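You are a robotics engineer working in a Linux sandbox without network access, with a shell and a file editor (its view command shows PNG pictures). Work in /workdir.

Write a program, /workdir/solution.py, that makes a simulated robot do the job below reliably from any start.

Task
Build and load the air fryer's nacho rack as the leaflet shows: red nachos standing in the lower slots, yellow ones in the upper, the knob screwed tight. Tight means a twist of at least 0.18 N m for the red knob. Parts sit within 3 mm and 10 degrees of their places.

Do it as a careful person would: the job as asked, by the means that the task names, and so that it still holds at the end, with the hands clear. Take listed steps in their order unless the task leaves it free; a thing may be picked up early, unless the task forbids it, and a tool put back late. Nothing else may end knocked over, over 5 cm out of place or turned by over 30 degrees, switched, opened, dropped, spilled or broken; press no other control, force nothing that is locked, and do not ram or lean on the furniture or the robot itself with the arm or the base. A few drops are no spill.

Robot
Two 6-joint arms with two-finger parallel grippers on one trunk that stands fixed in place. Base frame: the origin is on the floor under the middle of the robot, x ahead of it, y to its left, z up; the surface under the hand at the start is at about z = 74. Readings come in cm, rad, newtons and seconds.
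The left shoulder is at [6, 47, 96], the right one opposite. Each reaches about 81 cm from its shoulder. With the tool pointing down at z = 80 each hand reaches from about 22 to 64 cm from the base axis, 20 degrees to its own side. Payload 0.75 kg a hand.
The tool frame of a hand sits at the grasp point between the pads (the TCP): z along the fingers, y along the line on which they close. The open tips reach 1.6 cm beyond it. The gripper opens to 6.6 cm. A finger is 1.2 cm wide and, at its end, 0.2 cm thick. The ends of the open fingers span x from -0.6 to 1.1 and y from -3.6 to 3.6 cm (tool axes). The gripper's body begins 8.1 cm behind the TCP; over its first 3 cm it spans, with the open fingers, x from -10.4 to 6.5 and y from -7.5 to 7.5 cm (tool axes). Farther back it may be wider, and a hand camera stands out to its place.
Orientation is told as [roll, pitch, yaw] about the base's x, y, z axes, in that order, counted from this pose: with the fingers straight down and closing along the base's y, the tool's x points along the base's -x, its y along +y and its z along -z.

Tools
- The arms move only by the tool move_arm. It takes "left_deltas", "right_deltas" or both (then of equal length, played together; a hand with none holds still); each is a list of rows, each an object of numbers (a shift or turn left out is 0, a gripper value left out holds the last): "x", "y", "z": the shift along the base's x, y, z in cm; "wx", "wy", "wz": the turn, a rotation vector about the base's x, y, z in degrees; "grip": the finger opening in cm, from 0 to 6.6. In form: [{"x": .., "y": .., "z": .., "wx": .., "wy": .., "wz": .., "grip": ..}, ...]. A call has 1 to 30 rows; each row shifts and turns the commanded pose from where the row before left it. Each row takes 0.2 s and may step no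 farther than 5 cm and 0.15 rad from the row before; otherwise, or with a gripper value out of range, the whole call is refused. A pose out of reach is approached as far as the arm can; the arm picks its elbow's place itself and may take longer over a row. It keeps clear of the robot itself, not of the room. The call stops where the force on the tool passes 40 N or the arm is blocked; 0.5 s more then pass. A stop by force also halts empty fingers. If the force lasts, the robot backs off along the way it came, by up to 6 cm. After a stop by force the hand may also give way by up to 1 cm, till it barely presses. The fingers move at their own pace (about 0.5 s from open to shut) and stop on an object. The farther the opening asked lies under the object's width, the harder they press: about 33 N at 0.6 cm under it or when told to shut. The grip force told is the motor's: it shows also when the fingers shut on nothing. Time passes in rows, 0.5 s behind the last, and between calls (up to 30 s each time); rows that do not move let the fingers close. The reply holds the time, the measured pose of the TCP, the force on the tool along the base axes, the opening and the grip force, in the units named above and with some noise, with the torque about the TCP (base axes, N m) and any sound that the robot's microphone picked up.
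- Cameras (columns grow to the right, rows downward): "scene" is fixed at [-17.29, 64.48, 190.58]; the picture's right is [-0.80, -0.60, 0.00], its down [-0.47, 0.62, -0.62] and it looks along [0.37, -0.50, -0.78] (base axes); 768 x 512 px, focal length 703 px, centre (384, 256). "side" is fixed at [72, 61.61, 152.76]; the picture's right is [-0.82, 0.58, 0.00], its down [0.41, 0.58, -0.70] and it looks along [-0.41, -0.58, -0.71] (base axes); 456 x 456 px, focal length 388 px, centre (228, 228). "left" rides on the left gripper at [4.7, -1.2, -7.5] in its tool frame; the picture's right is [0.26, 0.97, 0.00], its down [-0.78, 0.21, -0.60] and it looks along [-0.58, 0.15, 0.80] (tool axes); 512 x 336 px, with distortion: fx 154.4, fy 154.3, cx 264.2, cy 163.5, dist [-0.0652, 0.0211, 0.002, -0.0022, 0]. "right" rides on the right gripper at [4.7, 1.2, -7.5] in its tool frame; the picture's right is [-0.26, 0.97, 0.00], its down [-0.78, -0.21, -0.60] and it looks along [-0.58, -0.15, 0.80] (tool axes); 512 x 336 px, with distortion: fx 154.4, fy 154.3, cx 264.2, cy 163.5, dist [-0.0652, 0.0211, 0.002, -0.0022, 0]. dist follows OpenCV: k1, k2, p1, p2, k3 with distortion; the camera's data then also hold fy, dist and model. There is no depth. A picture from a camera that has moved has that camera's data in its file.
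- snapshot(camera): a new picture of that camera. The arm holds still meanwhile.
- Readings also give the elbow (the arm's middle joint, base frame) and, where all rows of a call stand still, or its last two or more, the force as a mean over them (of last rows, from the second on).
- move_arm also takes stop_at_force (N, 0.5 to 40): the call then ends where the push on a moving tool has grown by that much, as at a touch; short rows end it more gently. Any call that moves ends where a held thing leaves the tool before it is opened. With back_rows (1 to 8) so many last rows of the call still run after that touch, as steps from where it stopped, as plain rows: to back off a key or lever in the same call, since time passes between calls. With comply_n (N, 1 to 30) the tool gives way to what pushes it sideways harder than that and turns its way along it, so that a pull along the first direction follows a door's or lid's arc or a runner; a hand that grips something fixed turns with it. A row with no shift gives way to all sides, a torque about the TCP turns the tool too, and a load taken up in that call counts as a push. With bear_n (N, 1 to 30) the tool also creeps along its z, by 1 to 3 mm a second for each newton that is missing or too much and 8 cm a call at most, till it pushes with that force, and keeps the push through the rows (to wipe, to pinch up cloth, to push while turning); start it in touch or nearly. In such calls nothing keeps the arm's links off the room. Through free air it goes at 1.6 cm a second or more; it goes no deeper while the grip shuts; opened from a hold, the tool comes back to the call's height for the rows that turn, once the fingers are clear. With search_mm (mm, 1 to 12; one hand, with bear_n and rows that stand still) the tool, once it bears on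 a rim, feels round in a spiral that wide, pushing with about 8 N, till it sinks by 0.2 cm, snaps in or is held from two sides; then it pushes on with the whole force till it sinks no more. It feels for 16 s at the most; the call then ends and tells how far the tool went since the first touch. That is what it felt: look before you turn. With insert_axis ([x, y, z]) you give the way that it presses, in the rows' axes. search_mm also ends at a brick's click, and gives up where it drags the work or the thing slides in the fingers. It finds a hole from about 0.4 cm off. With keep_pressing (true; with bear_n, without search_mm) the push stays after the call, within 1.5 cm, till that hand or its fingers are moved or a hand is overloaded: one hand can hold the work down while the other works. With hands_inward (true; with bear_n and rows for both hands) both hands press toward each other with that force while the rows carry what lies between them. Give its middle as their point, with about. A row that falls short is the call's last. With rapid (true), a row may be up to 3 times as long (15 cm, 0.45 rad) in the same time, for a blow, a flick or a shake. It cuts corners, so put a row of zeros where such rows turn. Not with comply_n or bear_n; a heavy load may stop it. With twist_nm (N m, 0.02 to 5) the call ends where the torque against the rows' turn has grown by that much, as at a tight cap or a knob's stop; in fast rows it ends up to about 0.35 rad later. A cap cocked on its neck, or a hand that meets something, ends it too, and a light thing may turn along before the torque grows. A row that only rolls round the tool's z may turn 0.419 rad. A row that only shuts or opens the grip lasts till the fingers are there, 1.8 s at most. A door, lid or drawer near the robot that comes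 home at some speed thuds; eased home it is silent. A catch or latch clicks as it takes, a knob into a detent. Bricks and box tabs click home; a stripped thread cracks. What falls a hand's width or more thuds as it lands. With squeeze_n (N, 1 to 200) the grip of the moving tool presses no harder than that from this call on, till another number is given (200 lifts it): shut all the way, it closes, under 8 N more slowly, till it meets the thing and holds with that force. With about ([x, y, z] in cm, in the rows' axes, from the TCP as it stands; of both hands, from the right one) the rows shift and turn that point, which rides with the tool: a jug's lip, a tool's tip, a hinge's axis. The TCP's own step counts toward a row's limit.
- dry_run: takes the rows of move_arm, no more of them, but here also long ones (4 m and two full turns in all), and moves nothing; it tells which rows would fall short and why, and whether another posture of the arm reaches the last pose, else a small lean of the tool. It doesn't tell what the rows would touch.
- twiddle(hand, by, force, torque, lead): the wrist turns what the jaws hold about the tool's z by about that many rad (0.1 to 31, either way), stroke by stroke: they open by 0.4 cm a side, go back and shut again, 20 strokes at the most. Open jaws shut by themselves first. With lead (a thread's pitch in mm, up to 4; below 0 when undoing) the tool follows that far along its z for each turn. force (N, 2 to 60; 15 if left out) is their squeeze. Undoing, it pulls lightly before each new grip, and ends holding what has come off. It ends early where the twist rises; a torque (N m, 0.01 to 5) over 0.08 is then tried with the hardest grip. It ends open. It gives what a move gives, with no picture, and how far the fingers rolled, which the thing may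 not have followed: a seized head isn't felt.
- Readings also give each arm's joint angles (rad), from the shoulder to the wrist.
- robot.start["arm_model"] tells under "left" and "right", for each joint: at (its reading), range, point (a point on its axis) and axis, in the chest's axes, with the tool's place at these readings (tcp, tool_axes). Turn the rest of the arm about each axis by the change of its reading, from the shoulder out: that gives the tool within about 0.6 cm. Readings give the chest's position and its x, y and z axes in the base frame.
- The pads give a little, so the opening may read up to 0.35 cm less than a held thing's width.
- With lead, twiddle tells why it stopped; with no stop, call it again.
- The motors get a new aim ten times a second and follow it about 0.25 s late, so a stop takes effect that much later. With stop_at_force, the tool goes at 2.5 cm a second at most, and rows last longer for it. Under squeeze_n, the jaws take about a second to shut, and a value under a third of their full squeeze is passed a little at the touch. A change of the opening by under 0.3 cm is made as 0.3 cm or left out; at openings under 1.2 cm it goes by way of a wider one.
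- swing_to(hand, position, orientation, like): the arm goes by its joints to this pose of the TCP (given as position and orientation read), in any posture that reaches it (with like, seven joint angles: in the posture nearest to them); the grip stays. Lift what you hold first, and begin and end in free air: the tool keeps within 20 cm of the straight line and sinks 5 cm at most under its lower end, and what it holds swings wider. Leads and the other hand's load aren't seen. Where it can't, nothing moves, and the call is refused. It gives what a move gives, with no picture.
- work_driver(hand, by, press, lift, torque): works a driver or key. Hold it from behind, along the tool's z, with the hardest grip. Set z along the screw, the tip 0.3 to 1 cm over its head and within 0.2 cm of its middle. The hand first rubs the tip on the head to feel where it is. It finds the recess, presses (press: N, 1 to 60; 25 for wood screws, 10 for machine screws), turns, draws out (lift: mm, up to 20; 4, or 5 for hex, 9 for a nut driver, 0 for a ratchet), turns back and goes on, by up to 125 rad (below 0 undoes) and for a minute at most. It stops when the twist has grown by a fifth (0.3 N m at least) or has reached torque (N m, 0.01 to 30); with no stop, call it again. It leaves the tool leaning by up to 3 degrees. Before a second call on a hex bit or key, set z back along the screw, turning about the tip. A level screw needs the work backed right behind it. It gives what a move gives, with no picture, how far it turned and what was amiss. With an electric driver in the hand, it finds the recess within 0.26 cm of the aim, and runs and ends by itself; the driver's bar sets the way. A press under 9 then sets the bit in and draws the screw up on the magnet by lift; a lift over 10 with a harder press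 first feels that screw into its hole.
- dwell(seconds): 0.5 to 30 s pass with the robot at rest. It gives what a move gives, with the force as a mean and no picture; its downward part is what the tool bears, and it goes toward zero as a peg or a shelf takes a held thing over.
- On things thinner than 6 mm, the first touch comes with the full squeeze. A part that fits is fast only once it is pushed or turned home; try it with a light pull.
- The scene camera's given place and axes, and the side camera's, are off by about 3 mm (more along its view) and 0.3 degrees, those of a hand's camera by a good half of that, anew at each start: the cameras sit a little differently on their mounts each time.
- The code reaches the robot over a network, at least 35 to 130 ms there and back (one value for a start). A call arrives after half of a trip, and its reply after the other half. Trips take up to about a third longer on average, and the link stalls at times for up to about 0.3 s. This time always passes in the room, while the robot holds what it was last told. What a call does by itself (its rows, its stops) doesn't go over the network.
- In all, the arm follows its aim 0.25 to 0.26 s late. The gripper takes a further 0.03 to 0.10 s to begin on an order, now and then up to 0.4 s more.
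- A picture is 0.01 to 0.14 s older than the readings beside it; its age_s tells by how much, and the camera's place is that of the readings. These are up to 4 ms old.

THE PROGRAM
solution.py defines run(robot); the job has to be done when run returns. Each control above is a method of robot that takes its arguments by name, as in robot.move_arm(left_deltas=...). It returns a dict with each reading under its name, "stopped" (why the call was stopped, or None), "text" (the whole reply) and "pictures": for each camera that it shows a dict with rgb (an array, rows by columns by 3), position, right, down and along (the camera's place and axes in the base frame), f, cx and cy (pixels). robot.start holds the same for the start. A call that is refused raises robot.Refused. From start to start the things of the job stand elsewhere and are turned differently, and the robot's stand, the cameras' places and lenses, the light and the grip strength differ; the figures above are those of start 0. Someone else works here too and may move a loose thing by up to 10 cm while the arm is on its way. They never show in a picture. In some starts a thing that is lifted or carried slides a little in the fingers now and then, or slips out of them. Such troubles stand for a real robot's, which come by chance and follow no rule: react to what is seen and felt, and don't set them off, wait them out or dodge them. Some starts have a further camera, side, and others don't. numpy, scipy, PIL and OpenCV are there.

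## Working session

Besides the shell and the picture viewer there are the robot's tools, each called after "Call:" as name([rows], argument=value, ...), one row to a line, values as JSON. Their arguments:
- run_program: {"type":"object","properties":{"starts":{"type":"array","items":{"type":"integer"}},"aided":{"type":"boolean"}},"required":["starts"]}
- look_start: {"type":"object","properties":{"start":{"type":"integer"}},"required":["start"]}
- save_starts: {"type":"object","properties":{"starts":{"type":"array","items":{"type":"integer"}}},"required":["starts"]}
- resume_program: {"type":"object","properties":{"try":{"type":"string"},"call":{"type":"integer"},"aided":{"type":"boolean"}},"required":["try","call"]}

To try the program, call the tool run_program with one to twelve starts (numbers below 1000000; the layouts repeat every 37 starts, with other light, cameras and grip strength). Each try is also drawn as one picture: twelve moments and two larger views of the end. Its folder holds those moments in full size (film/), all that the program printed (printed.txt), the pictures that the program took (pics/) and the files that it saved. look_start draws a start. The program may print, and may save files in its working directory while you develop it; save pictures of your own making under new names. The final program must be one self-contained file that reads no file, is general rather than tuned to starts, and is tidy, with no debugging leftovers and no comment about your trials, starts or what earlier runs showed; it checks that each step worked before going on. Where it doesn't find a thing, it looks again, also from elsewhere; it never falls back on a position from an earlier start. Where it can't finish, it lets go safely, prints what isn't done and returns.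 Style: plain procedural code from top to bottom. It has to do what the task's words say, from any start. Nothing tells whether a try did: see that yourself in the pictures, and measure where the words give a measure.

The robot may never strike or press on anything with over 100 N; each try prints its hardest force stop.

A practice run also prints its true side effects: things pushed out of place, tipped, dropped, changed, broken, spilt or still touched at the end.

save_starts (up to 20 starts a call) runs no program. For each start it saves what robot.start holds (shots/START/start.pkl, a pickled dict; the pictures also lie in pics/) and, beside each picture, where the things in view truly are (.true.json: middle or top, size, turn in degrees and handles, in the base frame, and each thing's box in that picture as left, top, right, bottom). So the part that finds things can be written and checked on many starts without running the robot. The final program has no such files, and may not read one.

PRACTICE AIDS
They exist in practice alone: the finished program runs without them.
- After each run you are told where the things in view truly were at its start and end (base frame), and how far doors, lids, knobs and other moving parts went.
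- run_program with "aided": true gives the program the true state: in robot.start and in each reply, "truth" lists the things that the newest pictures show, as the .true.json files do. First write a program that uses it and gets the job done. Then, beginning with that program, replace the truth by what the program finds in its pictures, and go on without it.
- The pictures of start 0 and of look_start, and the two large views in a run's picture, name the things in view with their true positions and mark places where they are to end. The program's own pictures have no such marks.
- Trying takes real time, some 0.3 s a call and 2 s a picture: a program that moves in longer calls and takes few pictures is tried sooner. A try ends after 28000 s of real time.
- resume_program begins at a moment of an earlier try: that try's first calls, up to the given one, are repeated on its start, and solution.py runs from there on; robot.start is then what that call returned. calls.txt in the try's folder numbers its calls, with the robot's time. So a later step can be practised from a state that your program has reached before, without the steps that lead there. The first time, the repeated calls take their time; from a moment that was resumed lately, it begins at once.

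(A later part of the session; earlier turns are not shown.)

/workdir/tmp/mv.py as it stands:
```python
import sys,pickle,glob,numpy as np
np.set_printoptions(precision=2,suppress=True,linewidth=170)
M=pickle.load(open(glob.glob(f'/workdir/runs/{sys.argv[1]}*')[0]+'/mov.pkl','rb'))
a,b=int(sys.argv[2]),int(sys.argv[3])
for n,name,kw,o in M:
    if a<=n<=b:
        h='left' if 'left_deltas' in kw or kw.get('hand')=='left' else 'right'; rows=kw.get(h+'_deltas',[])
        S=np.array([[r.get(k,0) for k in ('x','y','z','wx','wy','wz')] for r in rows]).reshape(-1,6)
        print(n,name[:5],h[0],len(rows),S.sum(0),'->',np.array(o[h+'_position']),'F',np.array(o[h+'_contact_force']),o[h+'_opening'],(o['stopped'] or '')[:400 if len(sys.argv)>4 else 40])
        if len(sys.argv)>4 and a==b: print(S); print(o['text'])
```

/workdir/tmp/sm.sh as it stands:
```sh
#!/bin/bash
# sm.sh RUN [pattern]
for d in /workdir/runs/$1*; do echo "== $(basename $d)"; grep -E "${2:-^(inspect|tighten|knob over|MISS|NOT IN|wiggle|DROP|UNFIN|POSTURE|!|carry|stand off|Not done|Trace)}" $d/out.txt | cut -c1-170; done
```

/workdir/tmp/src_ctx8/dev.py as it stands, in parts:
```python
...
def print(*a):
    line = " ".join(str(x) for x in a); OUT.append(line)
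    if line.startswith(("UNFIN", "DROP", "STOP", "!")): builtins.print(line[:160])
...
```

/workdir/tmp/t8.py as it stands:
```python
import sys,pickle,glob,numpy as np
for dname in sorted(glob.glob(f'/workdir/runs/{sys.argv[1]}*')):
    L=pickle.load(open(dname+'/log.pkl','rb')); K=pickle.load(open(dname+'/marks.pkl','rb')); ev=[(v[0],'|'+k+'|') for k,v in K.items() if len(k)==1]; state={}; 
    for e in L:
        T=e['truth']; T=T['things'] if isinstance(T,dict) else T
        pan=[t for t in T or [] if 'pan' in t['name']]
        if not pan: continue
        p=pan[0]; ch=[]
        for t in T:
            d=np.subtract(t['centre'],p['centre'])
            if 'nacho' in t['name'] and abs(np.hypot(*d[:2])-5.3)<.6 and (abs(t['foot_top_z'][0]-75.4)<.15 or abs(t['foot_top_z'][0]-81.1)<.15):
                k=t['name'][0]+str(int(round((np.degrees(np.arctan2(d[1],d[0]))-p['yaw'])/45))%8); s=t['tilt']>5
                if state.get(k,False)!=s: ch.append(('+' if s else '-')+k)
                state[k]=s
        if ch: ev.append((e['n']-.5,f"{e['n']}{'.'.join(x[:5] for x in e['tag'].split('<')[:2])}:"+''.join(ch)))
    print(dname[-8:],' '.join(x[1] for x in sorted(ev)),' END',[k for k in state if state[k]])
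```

Call:
run_program(starts=[14,16,6,11], aided=true)

```text
start 14: the program ran to its end; ended at 2277 s after 1626 calls; force stops 0; side effects: none; picture: runs/045_start14/film.png
truly, at the start (base frame, cm): black drip pan middle [57.0, -3.0, 79.1], turned -90.0 degrees; round slotted rack middle [48.2, 18.3, 75.0], turned -70.0 degrees; round slotted rack middle [48.2, -23.1, 75.0], turned -80.0 degrees; black riser middle [40.3, -6.3, 75.8], turned 48.0 degrees; red chilli nacho middle [43.5, 37.8, 77.5], turned -96.0 degrees; red chilli nacho middle [49.7, 37.2, 77.5], turned -96.0 degrees; red chilli nacho middle [52.8, 36.9, 77.5], turned -96.0 degrees; red chilli nacho middle [62.0, 36.0, 77.5], turned -96.0 degrees; red chilli nacho middle [47.8, -41.2, 77.5], turned -86.0 degrees; red chilli nacho middle [57.1, -40.6, 77.5], turned -86.0 degrees; red chilli nacho middle [60.2, -40.4, 77.5], turned -86.0 degrees; red chilli nacho middle [66.4, -40.0, 77.5], turned -86.0 degrees; yellow corn nacho middle [46.6, 37.5, 77.5], turned -96.0 degrees; yellow corn nacho middle [55.9, 36.6, 77.5], turned -96.0 degrees; yellow corn nacho middle [58.9, 36.3, 77.5], turned -96.0 degrees; yellow corn nacho middle [65.1, 35.6, 77.5], turned -96.0 degrees
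truly, at the end (base frame, cm): black drip pan middle [40.5, 4.6, 79.1], turned -95.0 degrees; round slotted rack middle [40.4, 4.6, 76.1], turned -96.0 degrees; round slotted rack middle [40.5, 4.6, 81.8], turned -4.0 degrees; black riser middle [40.5, 4.5, 79.0], turned 61.0 degrees; red chilli nacho middle [44.5, 7.8, 77.7], turned 39.0 degrees; red chilli nacho middle [45.7, 4.0, 77.7], turned -5.0 degrees; red chilli nacho middle [43.8, 0.4, 77.7], turned -51.0 degrees; red chilli nacho middle [37.2, 8.6, 77.7], turned 129.0 degrees; red chilli nacho middle [39.9, -0.7, 77.7], turned -96.0 degrees; red chilli nacho middle [35.2, 5.1, 77.7], turned 174.0 degrees; red chilli nacho middle [36.3, 1.2, 77.7], turned -141.0 degrees; yellow corn nacho middle [35.1, 5.0, 83.4], turned -4.0 degrees; yellow corn nacho middle [44.4, 8.1, 83.4], turned 41.0 degrees; yellow corn nacho middle [45.9, 4.2, 83.4], turned -4.0 degrees; yellow corn nacho middle [44.0, 0.6, 83.4], turned -49.0 degrees; yellow corn nacho middle [37.0, 8.6, 83.4], turned -49.0 degrees
STOPPED 90 stopped in row 21 (right hand): the held thing left the tool; the commanded pose is now the measured one 1.2393656425964885
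DROPPED 90 1.09 [44.01  0.24 82.89]
STOPPED 1167 stopped in row 19 (left hand): the torque grew by the amount asked; the commanded pose is now the measured one 0.7987242250026005

start 16: the program ran to its end; ended at 1719 s after 1272 calls; force stops 0; side effects: none; picture: runs/045_start16/film.png
truly, at the start (base frame, cm): black drip pan middle [62.0, 7.0, 79.1], turned -90.0 degrees; round slotted rack middle [53.3, 28.4, 75.0], turned -91.0 degrees; round slotted rack middle [53.2, -13.0, 75.0], turned -85.0 degrees; black riser middle [49.5, 2.2, 75.8], turned 97.0 degrees; red chilli nacho middle [53.8, 47.3, 77.5], turned -102.0 degrees; red chilli nacho middle [59.9, 46.0, 77.5], turned -102.0 degrees; red chilli nacho middle [62.9, 45.3, 77.5], turned -102.0 degrees; red chilli nacho middle [72.0, 43.3, 77.5], turned -102.0 degrees; red chilli nacho middle [49.8, -31.1, 77.5], turned -83.0 degrees; red chilli nacho middle [59.1, -30.0, 77.5], turned -83.0 degrees; red chilli nacho middle [62.2, -29.6, 77.5], turned -83.0 degrees; red chilli nacho middle [68.3, -28.9, 77.5], turned -83.0 degrees; yellow corn nacho middle [56.8, 46.7, 77.5], turned -102.0 degrees; yellow corn nacho middle [65.9, 44.6, 77.5], turned -102.0 degrees; yellow corn nacho middle [68.9, 44.0, 77.5], turned -102.0 degrees; yellow corn nacho middle [75.0, 42.6, 77.5], turned -102.0 degrees
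truly, at the end (base frame, cm): black drip pan middle [44.2, 4.7, 79.1], turned -122.0 degrees; round slotted rack middle [44.2, 4.7, 76.1], turned -121.0 degrees; round slotted rack middle [44.2, 4.7, 81.8], turned -31.0 degrees; black riser middle [44.2, 4.8, 79.0], turned 72.0 degrees; red chilli nacho middle [46.7, 9.4, 77.7], turned 59.0 degrees; red chilli nacho middle [48.7, 2.0, 77.7], turned 149.0 degrees; red chilli nacho middle [45.4, -0.3, 77.7], turned 104.0 degrees; red chilli nacho middle [49.4, 6.0, 77.7], turned -166.0 degrees; red chilli nacho middle [39.7, 7.5, 77.7], turned -31.0 degrees; red chilli nacho middle [42.6, 9.9, 77.7], turned -76.0 degrees; red chilli nacho middle [39.1, 3.5, 77.7], turned 14.0 degrees; red chilli nacho middle [41.5, 0.3, 77.7], turned -122.0 degrees; yellow corn nacho middle [44.1, 49.5, 77.5], turned -103.0 degrees; yellow corn nacho middle [53.2, 47.4, 77.5], turned -103.0 degrees; yellow corn nacho middle [56.2, 46.8, 77.5], turned -103.0 degrees; yellow corn nacho middle [62.5, 45.3, 77.5], turned -103.0 degrees
STOPPED 102 stopped in row 5 (left hand): the held thing left the tool; the commanded pose is now the measured one 0.796873651094494
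DROPPED 102 0.93 [61.06  8.05 82.85]
STOPPED 118 stopped in row 6 (left hand): the held thing left the tool; the commanded pose is now the measured one 0.8157686147231435
DROPPED 118 0.96 [61.18  7.72 82.84]
STOPPED 134 stopped in row 24 (left hand): the held thing left the tool; the commanded pose is now the measured one 1.0848787334986374
DROPPED 134 0.99 [55.88  7.67 82.94]
STOPPED 149 stopped in row 13 (left hand): the held thing left the tool; the commanded pose is now the measured one 1.218819228879189
DROPPED 149 0.87 [49.75  7.68 82.86]
UNFINISHED the knob did not go on the post 1271

start 6: the program ran to its end; ended at 2202 s after 1539 calls; force stops 0; side effects: none; picture: runs/045_start6/film.png
truly, at the start (base frame, cm): black drip pan middle [57.0, 2.0, 79.1], turned -90.0 degrees; round slotted rack middle [49.8, 22.8, 75.0], turned -85.0 degrees; round slotted rack middle [47.5, -17.5, 75.0], turned -78.0 degrees; black riser middle [65.5, 14.7, 75.8], turned -154.0 degrees; red chilli nacho middle [51.7, 39.2, 77.5], turned -93.0 degrees; red chilli nacho middle [57.9, 38.8, 77.5], turned -93.0 degrees; red chilli nacho middle [60.9, 38.6, 77.5], turned -93.0 degrees; red chilli nacho middle [70.2, 38.1, 77.5], turned -93.0 degrees; red chilli nacho middle [40.5, -36.2, 77.5], turned -84.0 degrees; red chilli nacho middle [49.8, -35.2, 77.5], turned -84.0 degrees; red chilli nacho middle [52.8, -34.9, 77.5], turned -84.0 degrees; red chilli nacho middle [59.0, -34.3, 77.5], turned -84.0 degrees; yellow corn nacho middle [54.8, 39.0, 77.5], turned -93.0 degrees; yellow corn nacho middle [64.0, 38.4, 77.5], turned -93.0 degrees; yellow corn nacho middle [67.1, 38.2, 77.5], turned -93.0 degrees; yellow corn nacho middle [73.3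, 37.9, 77.5], turned -93.0 degrees
truly, at the end (base frame, cm): black drip pan middle [40.7, 4.6, 79.1], turned -134.0 degrees; round slotted rack middle [40.7, 4.6, 76.1], turned -134.0 degrees; round slotted rack middle [40.7, 4.6, 81.8], turned -45.0 degrees; black riser middle [40.7, 4.6, 79.0], turned -175.0 degrees; red chilli nacho middle [45.9, 4.6, 77.7], turned 1.0 degrees; red chilli nacho middle [35.5, 4.5, 77.7], turned 1.0 degrees; red chilli nacho middle [44.4, 8.3, 77.7], turned 46.0 degrees; red chilli nacho middle [44.4, 1.0, 77.7], turned -43.0 degrees; red chilli nacho middle [40.8, -0.6, 77.7], turned -89.0 degrees; red chilli nacho middle [40.3, 9.8, 77.7], turned 91.0 degrees; red chilli nacho middle [37.0, 0.8, 77.7], turned -134.0 degrees; yellow corn nacho middle [35.4, 4.5, 83.4], turned 1.0 degrees; yellow corn nacho middle [44.4, 8.5, 83.4], turned -135.0 degrees; yellow corn nacho middle [46.3, 4.7, 83.4], turned 0.0 degrees; yellow corn nacho middle [44.4, 1.0, 83.4], turned -44.0 degrees; yellow corn nacho middle [37.0, 8.3, 83.4], turned -43.0 degrees
STOPPED 71 stopped in row 18 (left hand): the held thing left the tool; the commanded pose is now the measured one 1.3743501912079723
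DROPPED 71 1.04 [44.69  4.7  83.11]
STOPPED 1203 stopped in row 19 (left hand): the torque grew by the amount asked; the commanded pose is now the measured one 0.883340747904765

start 11: the program ran to its end; ended at 2001 s after 1452 calls; force stops 1, the hardest at 42 N; side effects: none; picture: runs/045_start11/film.png
truly, at the start (base frame, cm): black drip pan middle [47.0, -3.0, 79.1], turned -90.0 degrees; round slotted rack middle [37.5, 16.5, 75.0], turned -78.0 degrees; round slotted rack middle [39.9, -23.0, 75.0], turned -90.0 degrees; black riser middle [54.4, 11.8, 75.8], turned 12.0 degrees; red chilli nacho middle [35.2, 36.3, 77.5], turned -100.0 degrees; red chilli nacho middle [41.3, 35.2, 77.5], turned -100.0 degrees; red chilli nacho middle [44.3, 34.6, 77.5], turned -100.0 degrees; red chilli nacho middle [53.5, 33.0, 77.5], turned -100.0 degrees; red chilli nacho middle [35.9, -42.0, 77.5], turned -83.0 degrees; red chilli nacho middle [45.2, -40.8, 77.5], turned -83.0 degrees; red chilli nacho middle [48.2, -40.5, 77.5], turned -83.0 degrees; red chilli nacho middle [54.4, -39.7, 77.5], turned -83.0 degrees; yellow corn nacho middle [38.2, 35.7, 77.5], turned -100.0 degrees; yellow corn nacho middle [47.4, 34.1, 77.5], turned -100.0 degrees; yellow corn nacho middle [50.4, 33.5, 77.5], turned -100.0 degrees; yellow corn nacho middle [56.5, 32.4, 77.5], turned -100.0 degrees
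truly, at the end (base frame, cm): black drip pan middle [33.4, -1.2, 79.1], turned -122.0 degrees; round slotted rack middle [33.4, -1.1, 81.8], turned -124.0 degrees; round slotted rack middle [33.4, -1.1, 76.1], turned -123.0 degrees; black riser middle [33.3, -1.1, 79.0], turned -25.0 degrees; red chilli nacho middle [30.5, -5.5, 77.7], turned -123.0 degrees; red chilli nacho middle [29.0, 2.1, 77.7], turned -33.0 degrees; red chilli nacho middle [36.5, 3.4, 77.7], turned -124.0 degrees; red chilli nacho middle [32.3, 4.2, 77.7], turned -78.0 degrees; red chilli nacho middle [38.6, 0.0, 77.7], turned -169.0 degrees; red chilli nacho middle [28.2, -1.9, 77.7], turned -168.0 degrees; red chilli nacho middle [34.4, -6.2, 77.7], turned -79.0 degrees; red chilli nacho middle [37.7, -4.0, 77.7], turned 147.0 degrees; yellow corn nacho middle [32.3, 4.1, 83.4], turned -79.0 degrees; yellow corn nacho middle [29.0, 1.9, 83.4], turned -34.0 degrees; yellow corn nacho middle [36.2, 3.3, 83.4], turned -124.0 degrees; yellow corn nacho middle [30.5, -5.5, 83.4], turned -124.0 degrees
STOPPED 917 stopped in row 23 (right hand): the force on the tool passed its limit at 42 N (the readings are from after the stop); the commanded pose is now the
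STOPPED 1076 stopped in row 17 (right hand): the torque grew by the amount asked; the commanded pose is now the measured one 0.9152135262449783
```

```bash
cd /workdir; python3 tmp/t9.py 045; python3 tmp/t8.py 045 | cut -c1-900; tmp/sm.sh 045 '^(fix|MISS|NOT IN|wiggle|DROP|UNFIN|POSTURE|!|carry|knob|tighten|SLID)' | cut -c1-130
```

```text
_start11 |4| -0.00 |5| -0.01 |6| 0.02 |7| 0.02 last [-0.03 -0.1  -0.11  0.02  0.16  0.11  0.14 -0.04] pan [33.4, -1.2]
_start14 |4| -0.02 |5| -0.02 |6| -0.04 |7| -0.04 last [ 0.02  0.1   0.03 -0.1  -0.18 -0.18 -0.08  0.03] pan [40.5, 4.6]
_start16 |4| -0.01 |5| -0.02 last [-0.14 -0.16 -0.05  0.06  0.02  0.14  0.   -0.06] pan [44.2, 4.7]
5_start6 |4| -0.02 |5| -0.07 |6| -0.08 |7| -0.09 last [ 0.   -0.1  -0.14 -0.1  -0.07 -0.08 -0.13 -0.1 ] pan [40.7, 4.6]
_start11 |1| |2| |3| 374look_.set_n:+r6+r4 526locat.centr:-r4 545locat.turn_:+r4+r7 576look_.hover:+r0-r4+r3-r7 593locat.centr:-r0-r6+r2 612locat.turn_:+r6+r4+r5-r2 640locat.centr:-r5 693look_.hover:-r3 703look_.hover:-r4 713locat.centr:-r6 |4| 809locat.turn_:+r0 |5| 1030look_.regri:-r0+r6 1049look_.regri:+r0-r6+r7 1087locat.screw:-r0+r6 |6| |7| |8|  END ['r6', 'r7']
_start14 |1| |2| |3| 684look_.hover:+r7 699locat.centr:+r4+r2 724look_.hover:-r2 736look_.hover:-r4 769locat.centr:-r7 800locat.centr:+r7 826locat.centr:-r7 |4| |5| |6| |7| |8|  END []
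_start16 |1| |2| |3| 789locat.turn_:+r2 817look_.hover:-r2 831locat.centr:+r4+r0 850locat.turn_:-r4+r7 882locat.centr:+r4+r2+r3+r6-r0 903locat.turn_:-r6-r7 930locat.centr:-r3 952look_.hover:-r2 962locat.centr:-r4 |4| 1083locat.turn_:+r4+r5 |5|  END ['r5', 'r4']
5_start6 |1| |2| |3| 376look_.set_n:+r1 505look_.take_:-r1+r5 536look_.take_:-r5 628locat.turn_:+r7+r4 688locat.centr:+r6 715locat.centr:-r7-r4-r6+r0 739locat.centr:-r0 756locat.turn_:+r7+r0 782look_.hover:-r7 794locat.centr:-r0 |4| 962locat.turn_:+r6+r5 |5| |6| |7| |8|  END ['r6', 'r5']
== 045_start11
fix [0, 7] [2, 4, 5]
fix [3] [1, 2, 3, 4]
fix [6] [1, 2, 4]
fix [] [1, 2, 4]
fix [] []
knob right inf
carry knob right 24.1 [ 60.5   -9.86  77.12   0.   -24.    35.58] [ 49.71 -17.85  77.11   0.   -24.    35.58]
knob right 0.7
wiggle 908 0.12 [ 0.6  1.3  7.5  0.5 -0.3 -0.1] [ 5.2  9.6 15.2]
knob rests [-0.5 -0.1  2.4  0.2  0.1 -0.2]
tighten [ 0.06  0.08  0.04  0.07  0.09 -0.02  0.09 -0.03  0.13  0.07 -0.02  0.05 -0.    0.09] friction 0.03
tighten [0.01 0.27 0.25 0.26] friction 0.08
knob over seat 0.10768558925400917
MISSED 1282 0.3 2.37 [ 2.9  0.8 25.5  0.2 -0.7  0.2]
fix [0, 1, 4, 5] []
fix [4] []
fix [] []
== 045_start14
carry riser right 0.2 [40.61 -5.88 77.5   0.    0.   50.  ] [ 38.41 -15.3   77.5    0.     0.    40.  ]
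DROPPED 90 1.09 [44.01  0.24 82.89]
fix [0, 6, 7] []
fix [] [0, 2, 5]
fix [] [5]
fix [0] []
fix [] [5]
fix [] []
knob left inf
carry knob left 31.1 [ 63.1   10.96  77.07   0.   -30.   -31.28] [ 50.57  19.14  77.07  -0.   -30.   -61.28]
knob left 0.9
knob rests [ 1.   1.3  0.1  0.2 -0.  -0. ]
tighten [0.05 0.23 0.19 0.26 0.28 0.28] friction 0.07
knob over seat -0.09486193702070445
fix [5, 6] [4]
fix [1] [4, 7]
fix [1, 3] [4]
fix [] [4]
fix [] []
== 045_start16
carry riser left 14.9 [ 49.63   2.86  77.47   0.   -14.   -30.  ] [ 40.81  35.56  77.47   0.   -14.   -30.  ]
carry knob left 0.0 [ 43.78   4.73  77.2    0.     0.   -48.02] [45.42 40.64 77.2   0.    0.   -8.02]
DROPPED 102 0.93 [61.06  8.05 82.85]
DROPPED 118 0.96 [61.18  7.72 82.84]
DROPPED 134 0.99 [55.88  7.67 82.94]
DROPPED 149 0.87 [49.75  7.68 82.86]
fix [0, 1] [0]
fix [6] [5, 6]
fix [1] [0, 1, 2]
fix [] [0, 2]
fix [] []
knob left inf
carry knob left 1.9 [45.31 40.67 77.2   0.    0.   18.32] [45.42 40.24 77.2   0.    0.   18.32]
knob left inf
carry knob left 1.9 [45.48 40.27 77.2   0.    0.   18.  ] [45.42 40.24 77.2   0.    0.   18.  ]
knob left inf
carry knob left 1.8 [45.7  40.23 77.2   0.    0.   16.03] [45.82 40.24 77.2   0.    0.   16.03]
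knob left inf
carry knob left 2.1 [46.03 40.34 77.2   0.    0.   25.47] [45.82 40.24 77.2   0.    0.   15.47]
knob left inf
carry knob left 2.3 [45.95 40.25 77.2   0.    0.   22.7 ] [45.82 40.24 77.2   0.    0.   22.7 ]
knob left inf
carry knob left 2.1 [45.86 40.28 77.2   0.    0.   20.92] [45.82 40.24 77.2   0.    0.   20.92]
UNFINISHED the knob did not go on the post 1271
== 045_start6
DROPPED 71 1.04 [44.69  4.7  83.11]
SLID 384 0.47
SLID 469 0.47
fix [1, 4, 6] [2, 5]
fix [0] [2, 4, 5]
fix [] [6]
fix [] [5, 6]
fix [] []
wiggle 836 0.12 [-0.4  0.   6.   0.1 -0.   0.3] [-3.6 -3.9  6.8]
wiggle 837 0.2 [ 0.3  0.1  5.6  0.1  0.  -0.1] [-13.5 -18.9  -0.4]
wiggle 838 0.3 [1.  0.3 5.5 0.4 0.1 0.1] [-13.9 -19.4  -0.6]
wiggle 839 0.4 [ 1.4  0.2  5.3  0.6 -0.1 -0.2] [-6.9 -8.8  0.1]
knob left inf
carry knob left 10.2 [ 61.87  22.61  77.19   0.   -10.   -20.46] [ 54.43  26.13  77.18   0.   -10.   -20.46]
knob left 0.7
knob rests [-0.   0.9  0.7 -0.1  0.2  0.1]
tighten [-0.09  0.26  0.37  0.39] friction 0.06
knob over seat -0.042087216760501533
fix [7] []
fix [] []
```

```bash
cd /workdir && grep -nE "^(slide|pan route|  slid|  took|DROP)" runs/045_start16/out.txt | head -20 | cut -c1-170;  grep -nE "^(slide|pan route|  slid|  took|DROP)" runs/039_start16/out.txt | head -8 | cut -c1-170; python3 tmp/mv.py 045_start16 94 104 | cut -c1-170
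```

```text
144:pan route [[61.2, 8.5], [44.2, 7.8]] [54.74 66.83] left
159:  took 2.58 [-2.2  1.1 -5.4  0.   0.4 -0.1]
171:  took 2.79 [ 0.2 -2.2 -1.   0.   0.1  0.3]
187:  took 0.93 [-0.1 -0.4 -2.6 -0.1  0.9  0.1]
188:slide left [ 61.57   8.01  82.85  -0.   -36.   -30.  ] [  44.51    8.35   82.81   -0.    -36.   -120.  ]
190:DROPPED 102 0.93 [61.06  8.05 82.85]
191:  slid [165.5  -2.9   0.4  -0.1   0.4  87.4] [10.  -7.3  0.2] 0.0
196:pan route [[62.4, 7.3], [44.2, 7.8]] [54.74 66.83] left
203:  took 0.96 [-2.8 -0.1 -4.3  0.4  0.5 -0.1]
204:slide left [ 61.84   7.7   82.85  -0.   -38.   -32.66] [  44.55    8.36   82.79   -0.    -38.   -122.66]
206:DROPPED 118 0.96 [61.18  7.72 82.84]
207:  slid [166.3  -6.4   0.5   0.3   0.   86. ] [-8.9  6.1 -1.3] 0.0
209:pan route [[62.7, 6.9], [44.2, 7.8]] [54.74 66.83] left
216:  took 0.99 [-1.   0.5 -3.1  0.5  0.   0.1]
217:slide left [ 62.16   7.19  82.84  -0.   -40.   -26.55] [  44.5     8.41   82.77   -0.    -40.   -116.55]
219:DROPPED 134 0.99 [55.88  7.67 82.94]
220:  slid [113.8  -7.4   1.8  -0.1   0.6  57.3] [-4.7  1.7 -0.8] 0.06
225:pan route [[57.7, 6.7], [44.2, 7.8]] [54.74 66.83] left
231:  took 0.87 [ 0.6 -1.5 -1.9 -0.1  0.  -0.3]
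232:slide left [ 57.39   6.91  82.93   0.   -28.   -39.39] [ 43.85   8.13  82.88   0.   -28.   -39.39]
145:pan route [[62.3, 7.6], [44.6, 7.9]] [55.03 67.09] left
160:  took 2.61 [-1.1  1.7 -3.7  0.2  0.6 -0.1]
174:  took 2.79 [ 0.6 -0.3 -0.1  0.5 -0.1  0.1]
191:  took 0.96 [ 0.3  1.2 -0.9  0.1  0.2  0.4]
192:slide left [ 61.52   7.92  82.84   0.   -38.   -20.  ] [ 44.07   8.06  82.79   0.   -38.   -20.  ]
194:DROPPED 108 0.96 [49.85  7.97 83.09]
195:  slid [57.8 -0.9  3.  -0.2 -0.7 -0. ] [ 1.7 -1.  -0.3] 0.0
200:pan route [[53.6, 7.8], [44.6, 7.9]] [55.03 67.09] left
94 move_ l 2 [ 1.55 -0.8  -1.16 -0.5   0.32  0.21] -> [60.98  7.91 83.71] F [-18.2  13.3   1. ] 2.97 
95 move_ l 1 [ 0.29 -0.03 -0.51  0.05 -0.8   0.12] -> [61.22  7.93 83.21] F [-18.2  12.9   2.3] 2.97 
96 move_ l 1 [-0.36  0.13 -0.87  0.05  0.58 -0.27] -> [61.26  7.89 82.97] F [ 3.3 -3.3  4.2] 2.97 
97 move_ l 1 [-0.26 -0.02 -0.21  0.39  0.44 -0.17] -> [60.94  8.07 82.3 ] F [ 6.4 -4.8  3.4] 2.97 
98 move_ l 1 [ 0.54 -0.37  0.53 -0.73 -1.1   0.26] -> [61.34  7.89 82.66] F [-17.1  14.5   1.5] 2.97 
99 move_ l 1 [-0.32 -0.02 -0.08  0.38  1.04 -0.35] -> [61.16  7.84 82.62] F [-11.9   8.7   1.4] 2.97 
100 move_ l 1 [0 0 0 0 0 0] -> [61.13  7.87 82.58] F [-13.6  11.1   2.2] 0.96 
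101 move_ l 1 [0 0 0 0 0 0] -> [61.13  7.87 82.57] F [-1.5  1.8  4. ] 0.93 
102 move_ l 30 [ -8.72   0.08   2.35  -0.7   -3.97 -48.64] -> [60.89  7.81 82.86] F [10.  -7.3  0.2] 0.0 stopped in row 5 (left hand): the held t
103 move_ l 1 [0 0 0 0 0 0] -> [60.92  7.81 82.87] F [ 0.   0.9 -0.4] 2.19 
104 move_ l 4 [-1.19  0.54  4.7  -0.47 -0.46 -0.22] -> [59.87  8.5  86.01] F [ 16.9 -12.5  -4.6] 2.19 
```

```bash
cd /workdir && for d in runs/03[1689]* runs/045*; do awk -v d=$(basename $d) '/^  took/{t=$2} /^slide/{gsub(/[][]/," "); s=$0; n++; printf "%s %s from %.0f,%.0f to %.0f,%.0f lean %s yaw %.0f>%.0f w %s ", d,$2,$3,$4,$9,$10,$7,$8,$14,t; f=1} f&&/^DROPPED/{printf "DROP"} f&&/^  slid/{print ""; f=0}' $d/out.txt; done | cut -c1-110 | column -c 220 | head -70
```

```text
bash: column: command not found
```

```bash
cd /workdir && cat > tmp/t13.py <<'E'
import sys,glob,re,numpy as np
out=[]
for d in sorted(sum([glob.glob(f'/workdir/runs/{a}*') for a in sys.argv[1:]],[])):
    L=open(d+'/out.txt').read().split('\n'); w=None; row=[]
    for i,l in enumerate(L):
        if l.startswith('  took'): w=l.split()[1]
        if l.startswith('slide '):
            v=[float(x) for x in re.findall(r'-?\d+\.?\d*',l)]; drop=any(x.startswith('DROPPED') for x in L[i+1:i+4])
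            row.append('%s d%.0f l%.0f y%.0f%s w%s%s'%(l.split()[1][0],np.hypot(v[0]-v[6],v[1]-v[7]),-v[4],v[5],'' if abs(v[5]-v[11])<1 else '>%.0f'%v[11],w,' DROP' if drop else ''))
    print(d[-11:],' | '.join(row))
E
python3 tmp/t13.py 031 036 038 039 045; python3 tmp/mv.py 045_start6 66 72 | cut -c1-170;  python3 tmp/mv.py 045_start14 86 91 | cut -c1-170
```

```text
/031_start1 r d14 l12 y50 w1.08 DROP | r d12 l8 y50 w1.08
031_start16 l d17 l36 y-30>-120 w1.02 | l d5 l8 y-50 w1.05
031_start22 l d18 l4 y-60 w1.04 | l d4 l-0 y-63 w2.34
/031_start6 l d17 l34 y-30 w0.99 DROP | l d18 l34 y-30 w1.04 DROP | l d15 l28 y-50 w1.05 DROP | l d7 l10 y-51 w0.78
/036_start0 r d14 l14 y60 w1.04
036_start10 l d17 l22 y-50 w1.07 DROP | l d11 l12 y-50 w1.04 | r d2 l2 y83 w1.04
036_start11 r d14 l14 y50 w1.07 DROP | r d10 l6 y50 w1.07
036_start12 r d16 l12 y40 w1.1 DROP | r d14 l10 y50 w1.1 DROP | r d15 l12 y50 w1.1 DROP | r d11 l6 y50 w1.1 | r d4 l-0 y58 w2.35
036_start16 l d17 l38 y-20 w0.96 DROP | l d9 l18 y-40 w0.99 | l d9 l22 y-50 w0.87 | l d9 l20 y-49 w2.34
/036_start2 r d14 l4 y50 w1.08
/036_start3 
/036_start4 l d16 l-0 y-60 w1.04 | l d2 l-0 y-49>-139 w0.83 | l d8 l-0 y-58 w1.05 DROP | l d3 l-0 y-58 w0.81
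/036_start5 l d13 l16 y-50 w1.08 DROP | l d12 l12 y-50 w1.08 DROP
/036_start7 l d16 l24 y-50 w1.08 | r d2 l2 y61 w0.95 | r d2 l-0 y44>134 w0.77
/036_start8 r d12 l12 y50 w1.07
/036_start9 l d15 l24 y-50 w1.08 | l d1 l-0 y-20 w1.01
/038_start0 r d14 l14 y60 w1.04
038_start10 l d17 l22 y-50 w1.07 DROP | l d10 l12 y-50 w1.04 | l d6 l4 y-53 w0.87
038_start16 l d17 l38 y-20 w0.96 DROP | l d8 l14 y-40 w0.99 | l d4 l8 y-47 w0.78 | l d3 l6 y-47 w2.34
/038_start3 l d8 l12 y-50 w1.06
/038_start5 l d13 l16 y-50 w1.08 DROP | l d12 l12 y-50 w1.08 DROP | l d6 l2 y-60 w0.78
/038_start9 l d16 l24 y-50 w1.08
/039_start0 r d14 l14 y60 w1.04
039_start10 l d16 l22 y-50 w1.07
039_start13 l d15 l26 y-50 w1.08
039_start14 r d27 l46 y30 w1.05 DROP | r d20 l34 y50 w1.02 | l d3 l2 y-46 w0.78
039_start16 l d17 l38 y-20 w0.96 DROP | l d9 l16 y-40 w0.99 | l d3 l8 y-52 w0.93 | l d3 l6 y-49 w2.34
/039_start3 l d8 l12 y-50 w1.09
045_start11 r d14 l14 y50 w1.07
045_start14 r d18 l34 y50 w1.09 DROP | l d7 l18 y-50 w1.09 | l d4 l4 y-50 w1.09
045_start16 l d17 l36 y-30>-120 w0.93 DROP | l d17 l38 y-33>-123 w0.96 DROP | l d18 l40 y-27>-117 w0.99 DROP | l d14 l28 y-39 w0.87 DROP | l d9 l18 y-39 w0.78 | l d3 l6 y-89 w1.08
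/045_start6 l d16 l34 y-30 w1.04 DROP | l d7 l14 y-50 w0.97
66 move_ l 1 [-0.27  0.1  -1.    0.03 -0.04 -0.08] -> [56.15  1.87 83.57] F [ 3.3 -2.5  5.1] 2.99 
67 move_ l 1 [ 0.    0.19 -0.2   0.05  0.24  0.33] -> [55.97  2.03 82.97] F [ 3.9 -4.3  3.7] 2.99 
68 move_ l 1 [ 0.32 -0.28  0.48 -0.69 -0.67  0.32] -> [56.14  2.   83.15] F [-11.8  10.9   2.3] 2.99 
69 move_ l 1 [0 0 0 0 0 0] -> [56.23  1.94 83.22] F [ 3.2 -2.8  5. ] 1.07 
70 move_ l 1 [0 0 0 0 0 0] -> [56.23  1.95 83.22] F [-5.6  6.3  2.6] 1.04 
71 move_ l 28 [-16.16   2.74   1.38  -0.9    0.84  -0.9 ] -> [44.42  3.95 83.29] F [0.5 0.1 0.1] 0.0 stopped in row 18 (left hand): the held 
72 move_ l 1 [0 0 0 0 0 0] -> [44.3   3.91 83.24] F [-2.6  4.4  0.1] 2.19 
86 move_ r 1 [-0.25 -0.29 -1.01 -0.3   0.43  0.02] -> [56.62 -3.09 82.54] F [-0.8  0.2  2.4] 2.99 
87 move_ r 1 [-0.09  0.28  0.29 -0.53  0.    0.32] -> [56.51 -3.17 82.3 ] F [-18.8 -15.9   2.3] 2.99 
88 move_ r 1 [0 0 0 0 0 0] -> [56.44 -3.1  82.33] F [-7.6 -5.5  5.5] 1.12 
89 move_ r 1 [0 0 0 0 0 0] -> [56.45 -3.1  82.32] F [-7.4 -6.1  6.3] 1.09 
90 move_ r 30 [-17.24   4.82   2.11   2.73  -1.82   0.85] -> [43.46  0.29 82.72] F [2.9 4.2 1.2] 0.0 stopped in row 21 (right hand): the held
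91 move_ r 1 [0 0 0 0 0 0] -> [43.41  0.27 82.7 ] F [-3.  -4.4 -0.8] 2.21 
```

```bash
cd /workdir && grep -E "^(pan route|slide|MARK|knob|tier)" runs/045_start16/out.txt | cut -c1-150 | tail -22;  python3 tmp/mv.py 045_start11 903 922 | cut -c1-200; grep -E "^(stroke|tighten|knob)" runs/045_start11/out.txt | cut -c1-150; grep -B12 -A3 "^MISSED 1282" runs/045_start11/out.txt | cut -c1-150
```

```text
pan route [[53.5, 7.2], [44.2, 7.8]] [54.74 66.83] left
slide left [ 53.35   7.39  82.99  -0.   -18.   -39.06] [ 43.98   8.03  82.95  -0.   -18.   -39.06]
pan route [[45.2, 7.5]] [55.65 67.13] left
MARK 1 169 t 254.9
tier [ 45.05   7.42  75.04  -0.16   0.05 -38.66]
pan route [[45.0, 7.4]] [55.62 66.97] left
MARK 2 226 t 314.5
MARK 3 263 t 354.3
pan route [[44.8, 7.1]] [55.65 66.6 ] left
MARK 4 971 t 1326.0
pan route [[44.9, 7.2], [44.2, 4.6]] [57.07 64.23] right
slide left [ 44.85   7.23  83.24  -0.    -6.   -88.78] [ 44.21   4.74  83.29  -0.    -6.   -88.78]
pan route [[44.7, 5.5]] [56.82 65.21] right
tier [43.65  6.24 80.89  0.24 -0.48 55.72]
pan route [[43.7, 6.2]] [55.51 65.2 ] left
MARK 5 1138 t 1527.2
knob left inf
knob left inf
knob left inf
knob left inf
knob left inf
knob left inf
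903 move_ r 1 [ 0.2  -0.34 -0.83 -0.54 -0.41  0.18] -> [34.5  -3.55 87.53] F [-3.1 -4.8  1.7] 2.66 
904 move_ r 1 [-0.03 -0.05 -0.5   0.19  0.42 -0.39] -> [34.57 -3.65 87.19] F [1.6 3.2 3.8] 2.66 
905 move_ r 1 [-0.23  0.14 -0.22  0.15  0.03  0.35] -> [34.48 -3.59 86.92] F [ 4.8  6.7 10.1] 2.66 
906 move_ r 1 [ 0.05 -0.04 -0.24 -0.37 -0.4   0.42] -> [34.47 -3.58 86.93] F [0.2 0.  8.9] 2.66 
907 move_ r 1 [ 0.11 -0.09 -0.26  0.21  0.49 -0.38] -> [34.53 -3.5  86.89] F [ 3.9  8.6 13.4] 2.66 
908 move_ r 1 [-0.03 -0.14 -0.24 -0.6  -0.21  0.01] -> [34.54 -3.47 86.88] F [ 5.2  9.6 15.2] 2.66 
909 move_ r 24 [ 0.06  0.15  0.81  0.61 -0.3   0.13] -> [34.37 -3.68 86.66] F [ -8.8 -14.8  -1.3] 2.66 
910 move_ r 1 [ 0.3   0.19 -0.67  0.16 -0.11 -0.07] -> [34.41 -3.61 86.39] F [ -7.8 -10.1   7.5] 2.66 
911 move_ r 1 [-0.09 -0.29 -0.58 -0.36  0.06 -0.1 ] -> [34.42 -3.62 86.38] F [-1.2  0.2 16.5] 2.66 
912 move_ r 1 [ 0.02  0.04 -0.24  0.31  0.02  0.02] -> [34.42 -3.62 86.37] F [-0.9  3.2 18. ] 2.66 
913 move_ r 1 [ 0.1  -0.01 -0.23 -0.03 -0.29 -0.31] -> [34.43 -3.62 86.37] F [-2.4 -2.5 20.7] 2.66 
914 move_ r 1 [0 0 0 0 0 0] -> [34.43 -3.62 86.36] F [-3.7 -2.3 21.3] 2.66 
915 move_ r 1 [-0.18 -0.29 -1.61 -1.51  0.97 -0.  ] -> [34.41 -3.64 86.11] F [-11.2 -14.9  25.7] 2.66 
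916 move_ r 4 [ 0.    0.    0.    0.05 -0.48 -5.71] -> [34.44 -3.6  86.07] F [-17.9 -24.   22.9] 2.66 
917 move_ r 30 [   0.      0.      0.      1.36  -13.12 -155.31] -> [34.62 -4.19 85.78] F [1.9 3.7 1.9] 2.66 stopped in row 23 (right hand): the forc
918 move_ r 1 [-0.3  -0.47 -2.67 -2.52  1.6   0.  ] -> [34.65 -4.21 85.8 ] F [-11.2 -17.6  17.8] 2.66 
919 move_ r 4 [ 0.    0.    0.   -0.01 -0.19 -1.49] -> [34.65 -4.21 85.79] F [-11.3 -17.9  18.8] 2.66 
920 move_ r 4 [ 0.    0.    0.   -0.01 -0.19 -1.49] -> [34.65 -4.22 85.79] F [-10.1 -17.1  19.3] 2.66 
921 move_ r 4 [ 0.    0.    0.   -0.01 -0.19 -1.49] -> [34.64 -4.23 85.78] F [-0.9 -1.8 24. ] 2.66 
922 move_ r 4 [ 0.    0.    0.   -0.01 -0.19 -1.49] -> [34.63 -4.23 85.79] F [-10.4 -15.   18.4] 2.66 
knob right inf
knob right 0.7
knob rests [-0.5 -0.1  2.4  0.2  0.1 -0.2]
tighten [ 0.06  0.08  0.04  0.07  0.09 -0.02  0.09 -0.03  0.13  0.07 -0.02  0.05 -0.    0.09] friction 0.03
stroke 932 q5 2.12 [ 34.42  -3.04  83.29   0.     0.   -65.45] over seat 0.55 0.01 2.66 [([33.7, -3.4, 79.1], -106.0)]
stroke 951 q5 2.54 [34.25 -2.48 83.38  0.    0.   -3.48] over seat 0.64 0.06 2.66 [([33.7, -3.3, 79.1], -106.0)]
stroke 969 q5 2.55 [34.25 -2.56 83.32  0.    0.   93.81] over seat 0.58 0.07 2.66 [([33.7, -3.3, 79.1], -106.0)]
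stroke 986 q5 2.55 [ 34.3   -2.53  83.27   0.     0.   177.96] over seat 0.53 0.09 2.66 [([33.8, -3.3, 79.1], -106.0)]
stroke 1003 q5 2.55 [ 34.3   -2.52  83.2    0.     0.   -91.26] over seat 0.46 0.06 2.66 [([33.8, -3.2, 79.1], -106.0)]
stroke 1021 q5 2.54 [33.98 -1.75 83.14  0.    0.   -0.9 ] over seat 0.4 0.08 2.59 [([33.8, -3.2, 79.1], -106.0)]
stroke 1040 q5 2.55 [33.78 -0.99 83.1   0.    0.   89.54] over seat 0.36 0.1 2.59 [([33.5, -2.7, 79.1], -112.0)]
stroke 1057 q5 2.55 [  33.78   -1.18   82.99    0.      0.   -177.  ] over seat 0.25 0.1 2.66 [([33.3, -1.9, 79.1], -118.0)]
tighten [0.01 0.27 0.25 0.26] friction 0.08
stroke 1081 q5 0.32 [33.58 -0.74 82.94  0.    0.   35.86] over seat 0.2 0.12 2.63 [([33.3, -1.9, 79.1], -118.0)]
knob over seat 0.10768558925400917
  lower 1269 0.5 [-0.3 -0.3  5.1 -0.5 -0.   0.3] [4.9 4.8 3.4] 0.15
  lower 1270 0.5 [-0.5  0.4  1.6  0.1  0.1  0. ] [2.1 3.  3.7] 0.15
  lower 1271 0.16 [ 1.1 -0.6 -1.2  0.1 -0.1 -0.2] [-4.5 -5.3  1.7] 0.15
  lower 1272 -0.12 [ 1.1 -0.8 -1.7 -0.1 -0.2 -0. ] [-6.  -7.8  0.3] 0.15
  lower 1273 -0.17 [-0.5  0.4 -1.8 -0.   0.   0.1] [ -7.2 -11.    1.1] 0.15
  set [-0.5  0.4 -1.8 -0.   0.   0.1]
nacho 1275 right yellow stand 6 -> 1 lean 6 cost 10.6
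  refit stand [ 44.86 -40.2   73.87  -0.14  -0.24   7.86] 0.79 124
  nacho [-0.04  0.   -0.    4.   -0.02 -0.  ] 0.02 1
  lower 1280 0.5 [-0.4  0.3 28.5 -0.1  1.2 -0.1] [ 2.7 -0.2  3.8] 2.37
  lower 1281 0.5 [ 2.1  0.4 26.1  0.  -0.1  0.2] [8.6 0.  8.9] 2.37
  lower 1282 0.5 [ 2.9  0.8 25.5  0.2 -0.7  0.2] [11.   0.9 11.5] 2.37
MISSED 1282 0.3 2.37 [ 2.9  0.8 25.5  0.2 -0.7  0.2]
  refit stand [ 45.76 -40.21  73.93  -0.15  -0.23   7.76] 0.96 158
  refit stand [ 45.66 -40.22  73.98  -0.14  -0.21   7.75] 0.95 162
  refit stand [ 45.65 -40.23  73.97  -0.14  -0.22   7.79] 0.99 163
```

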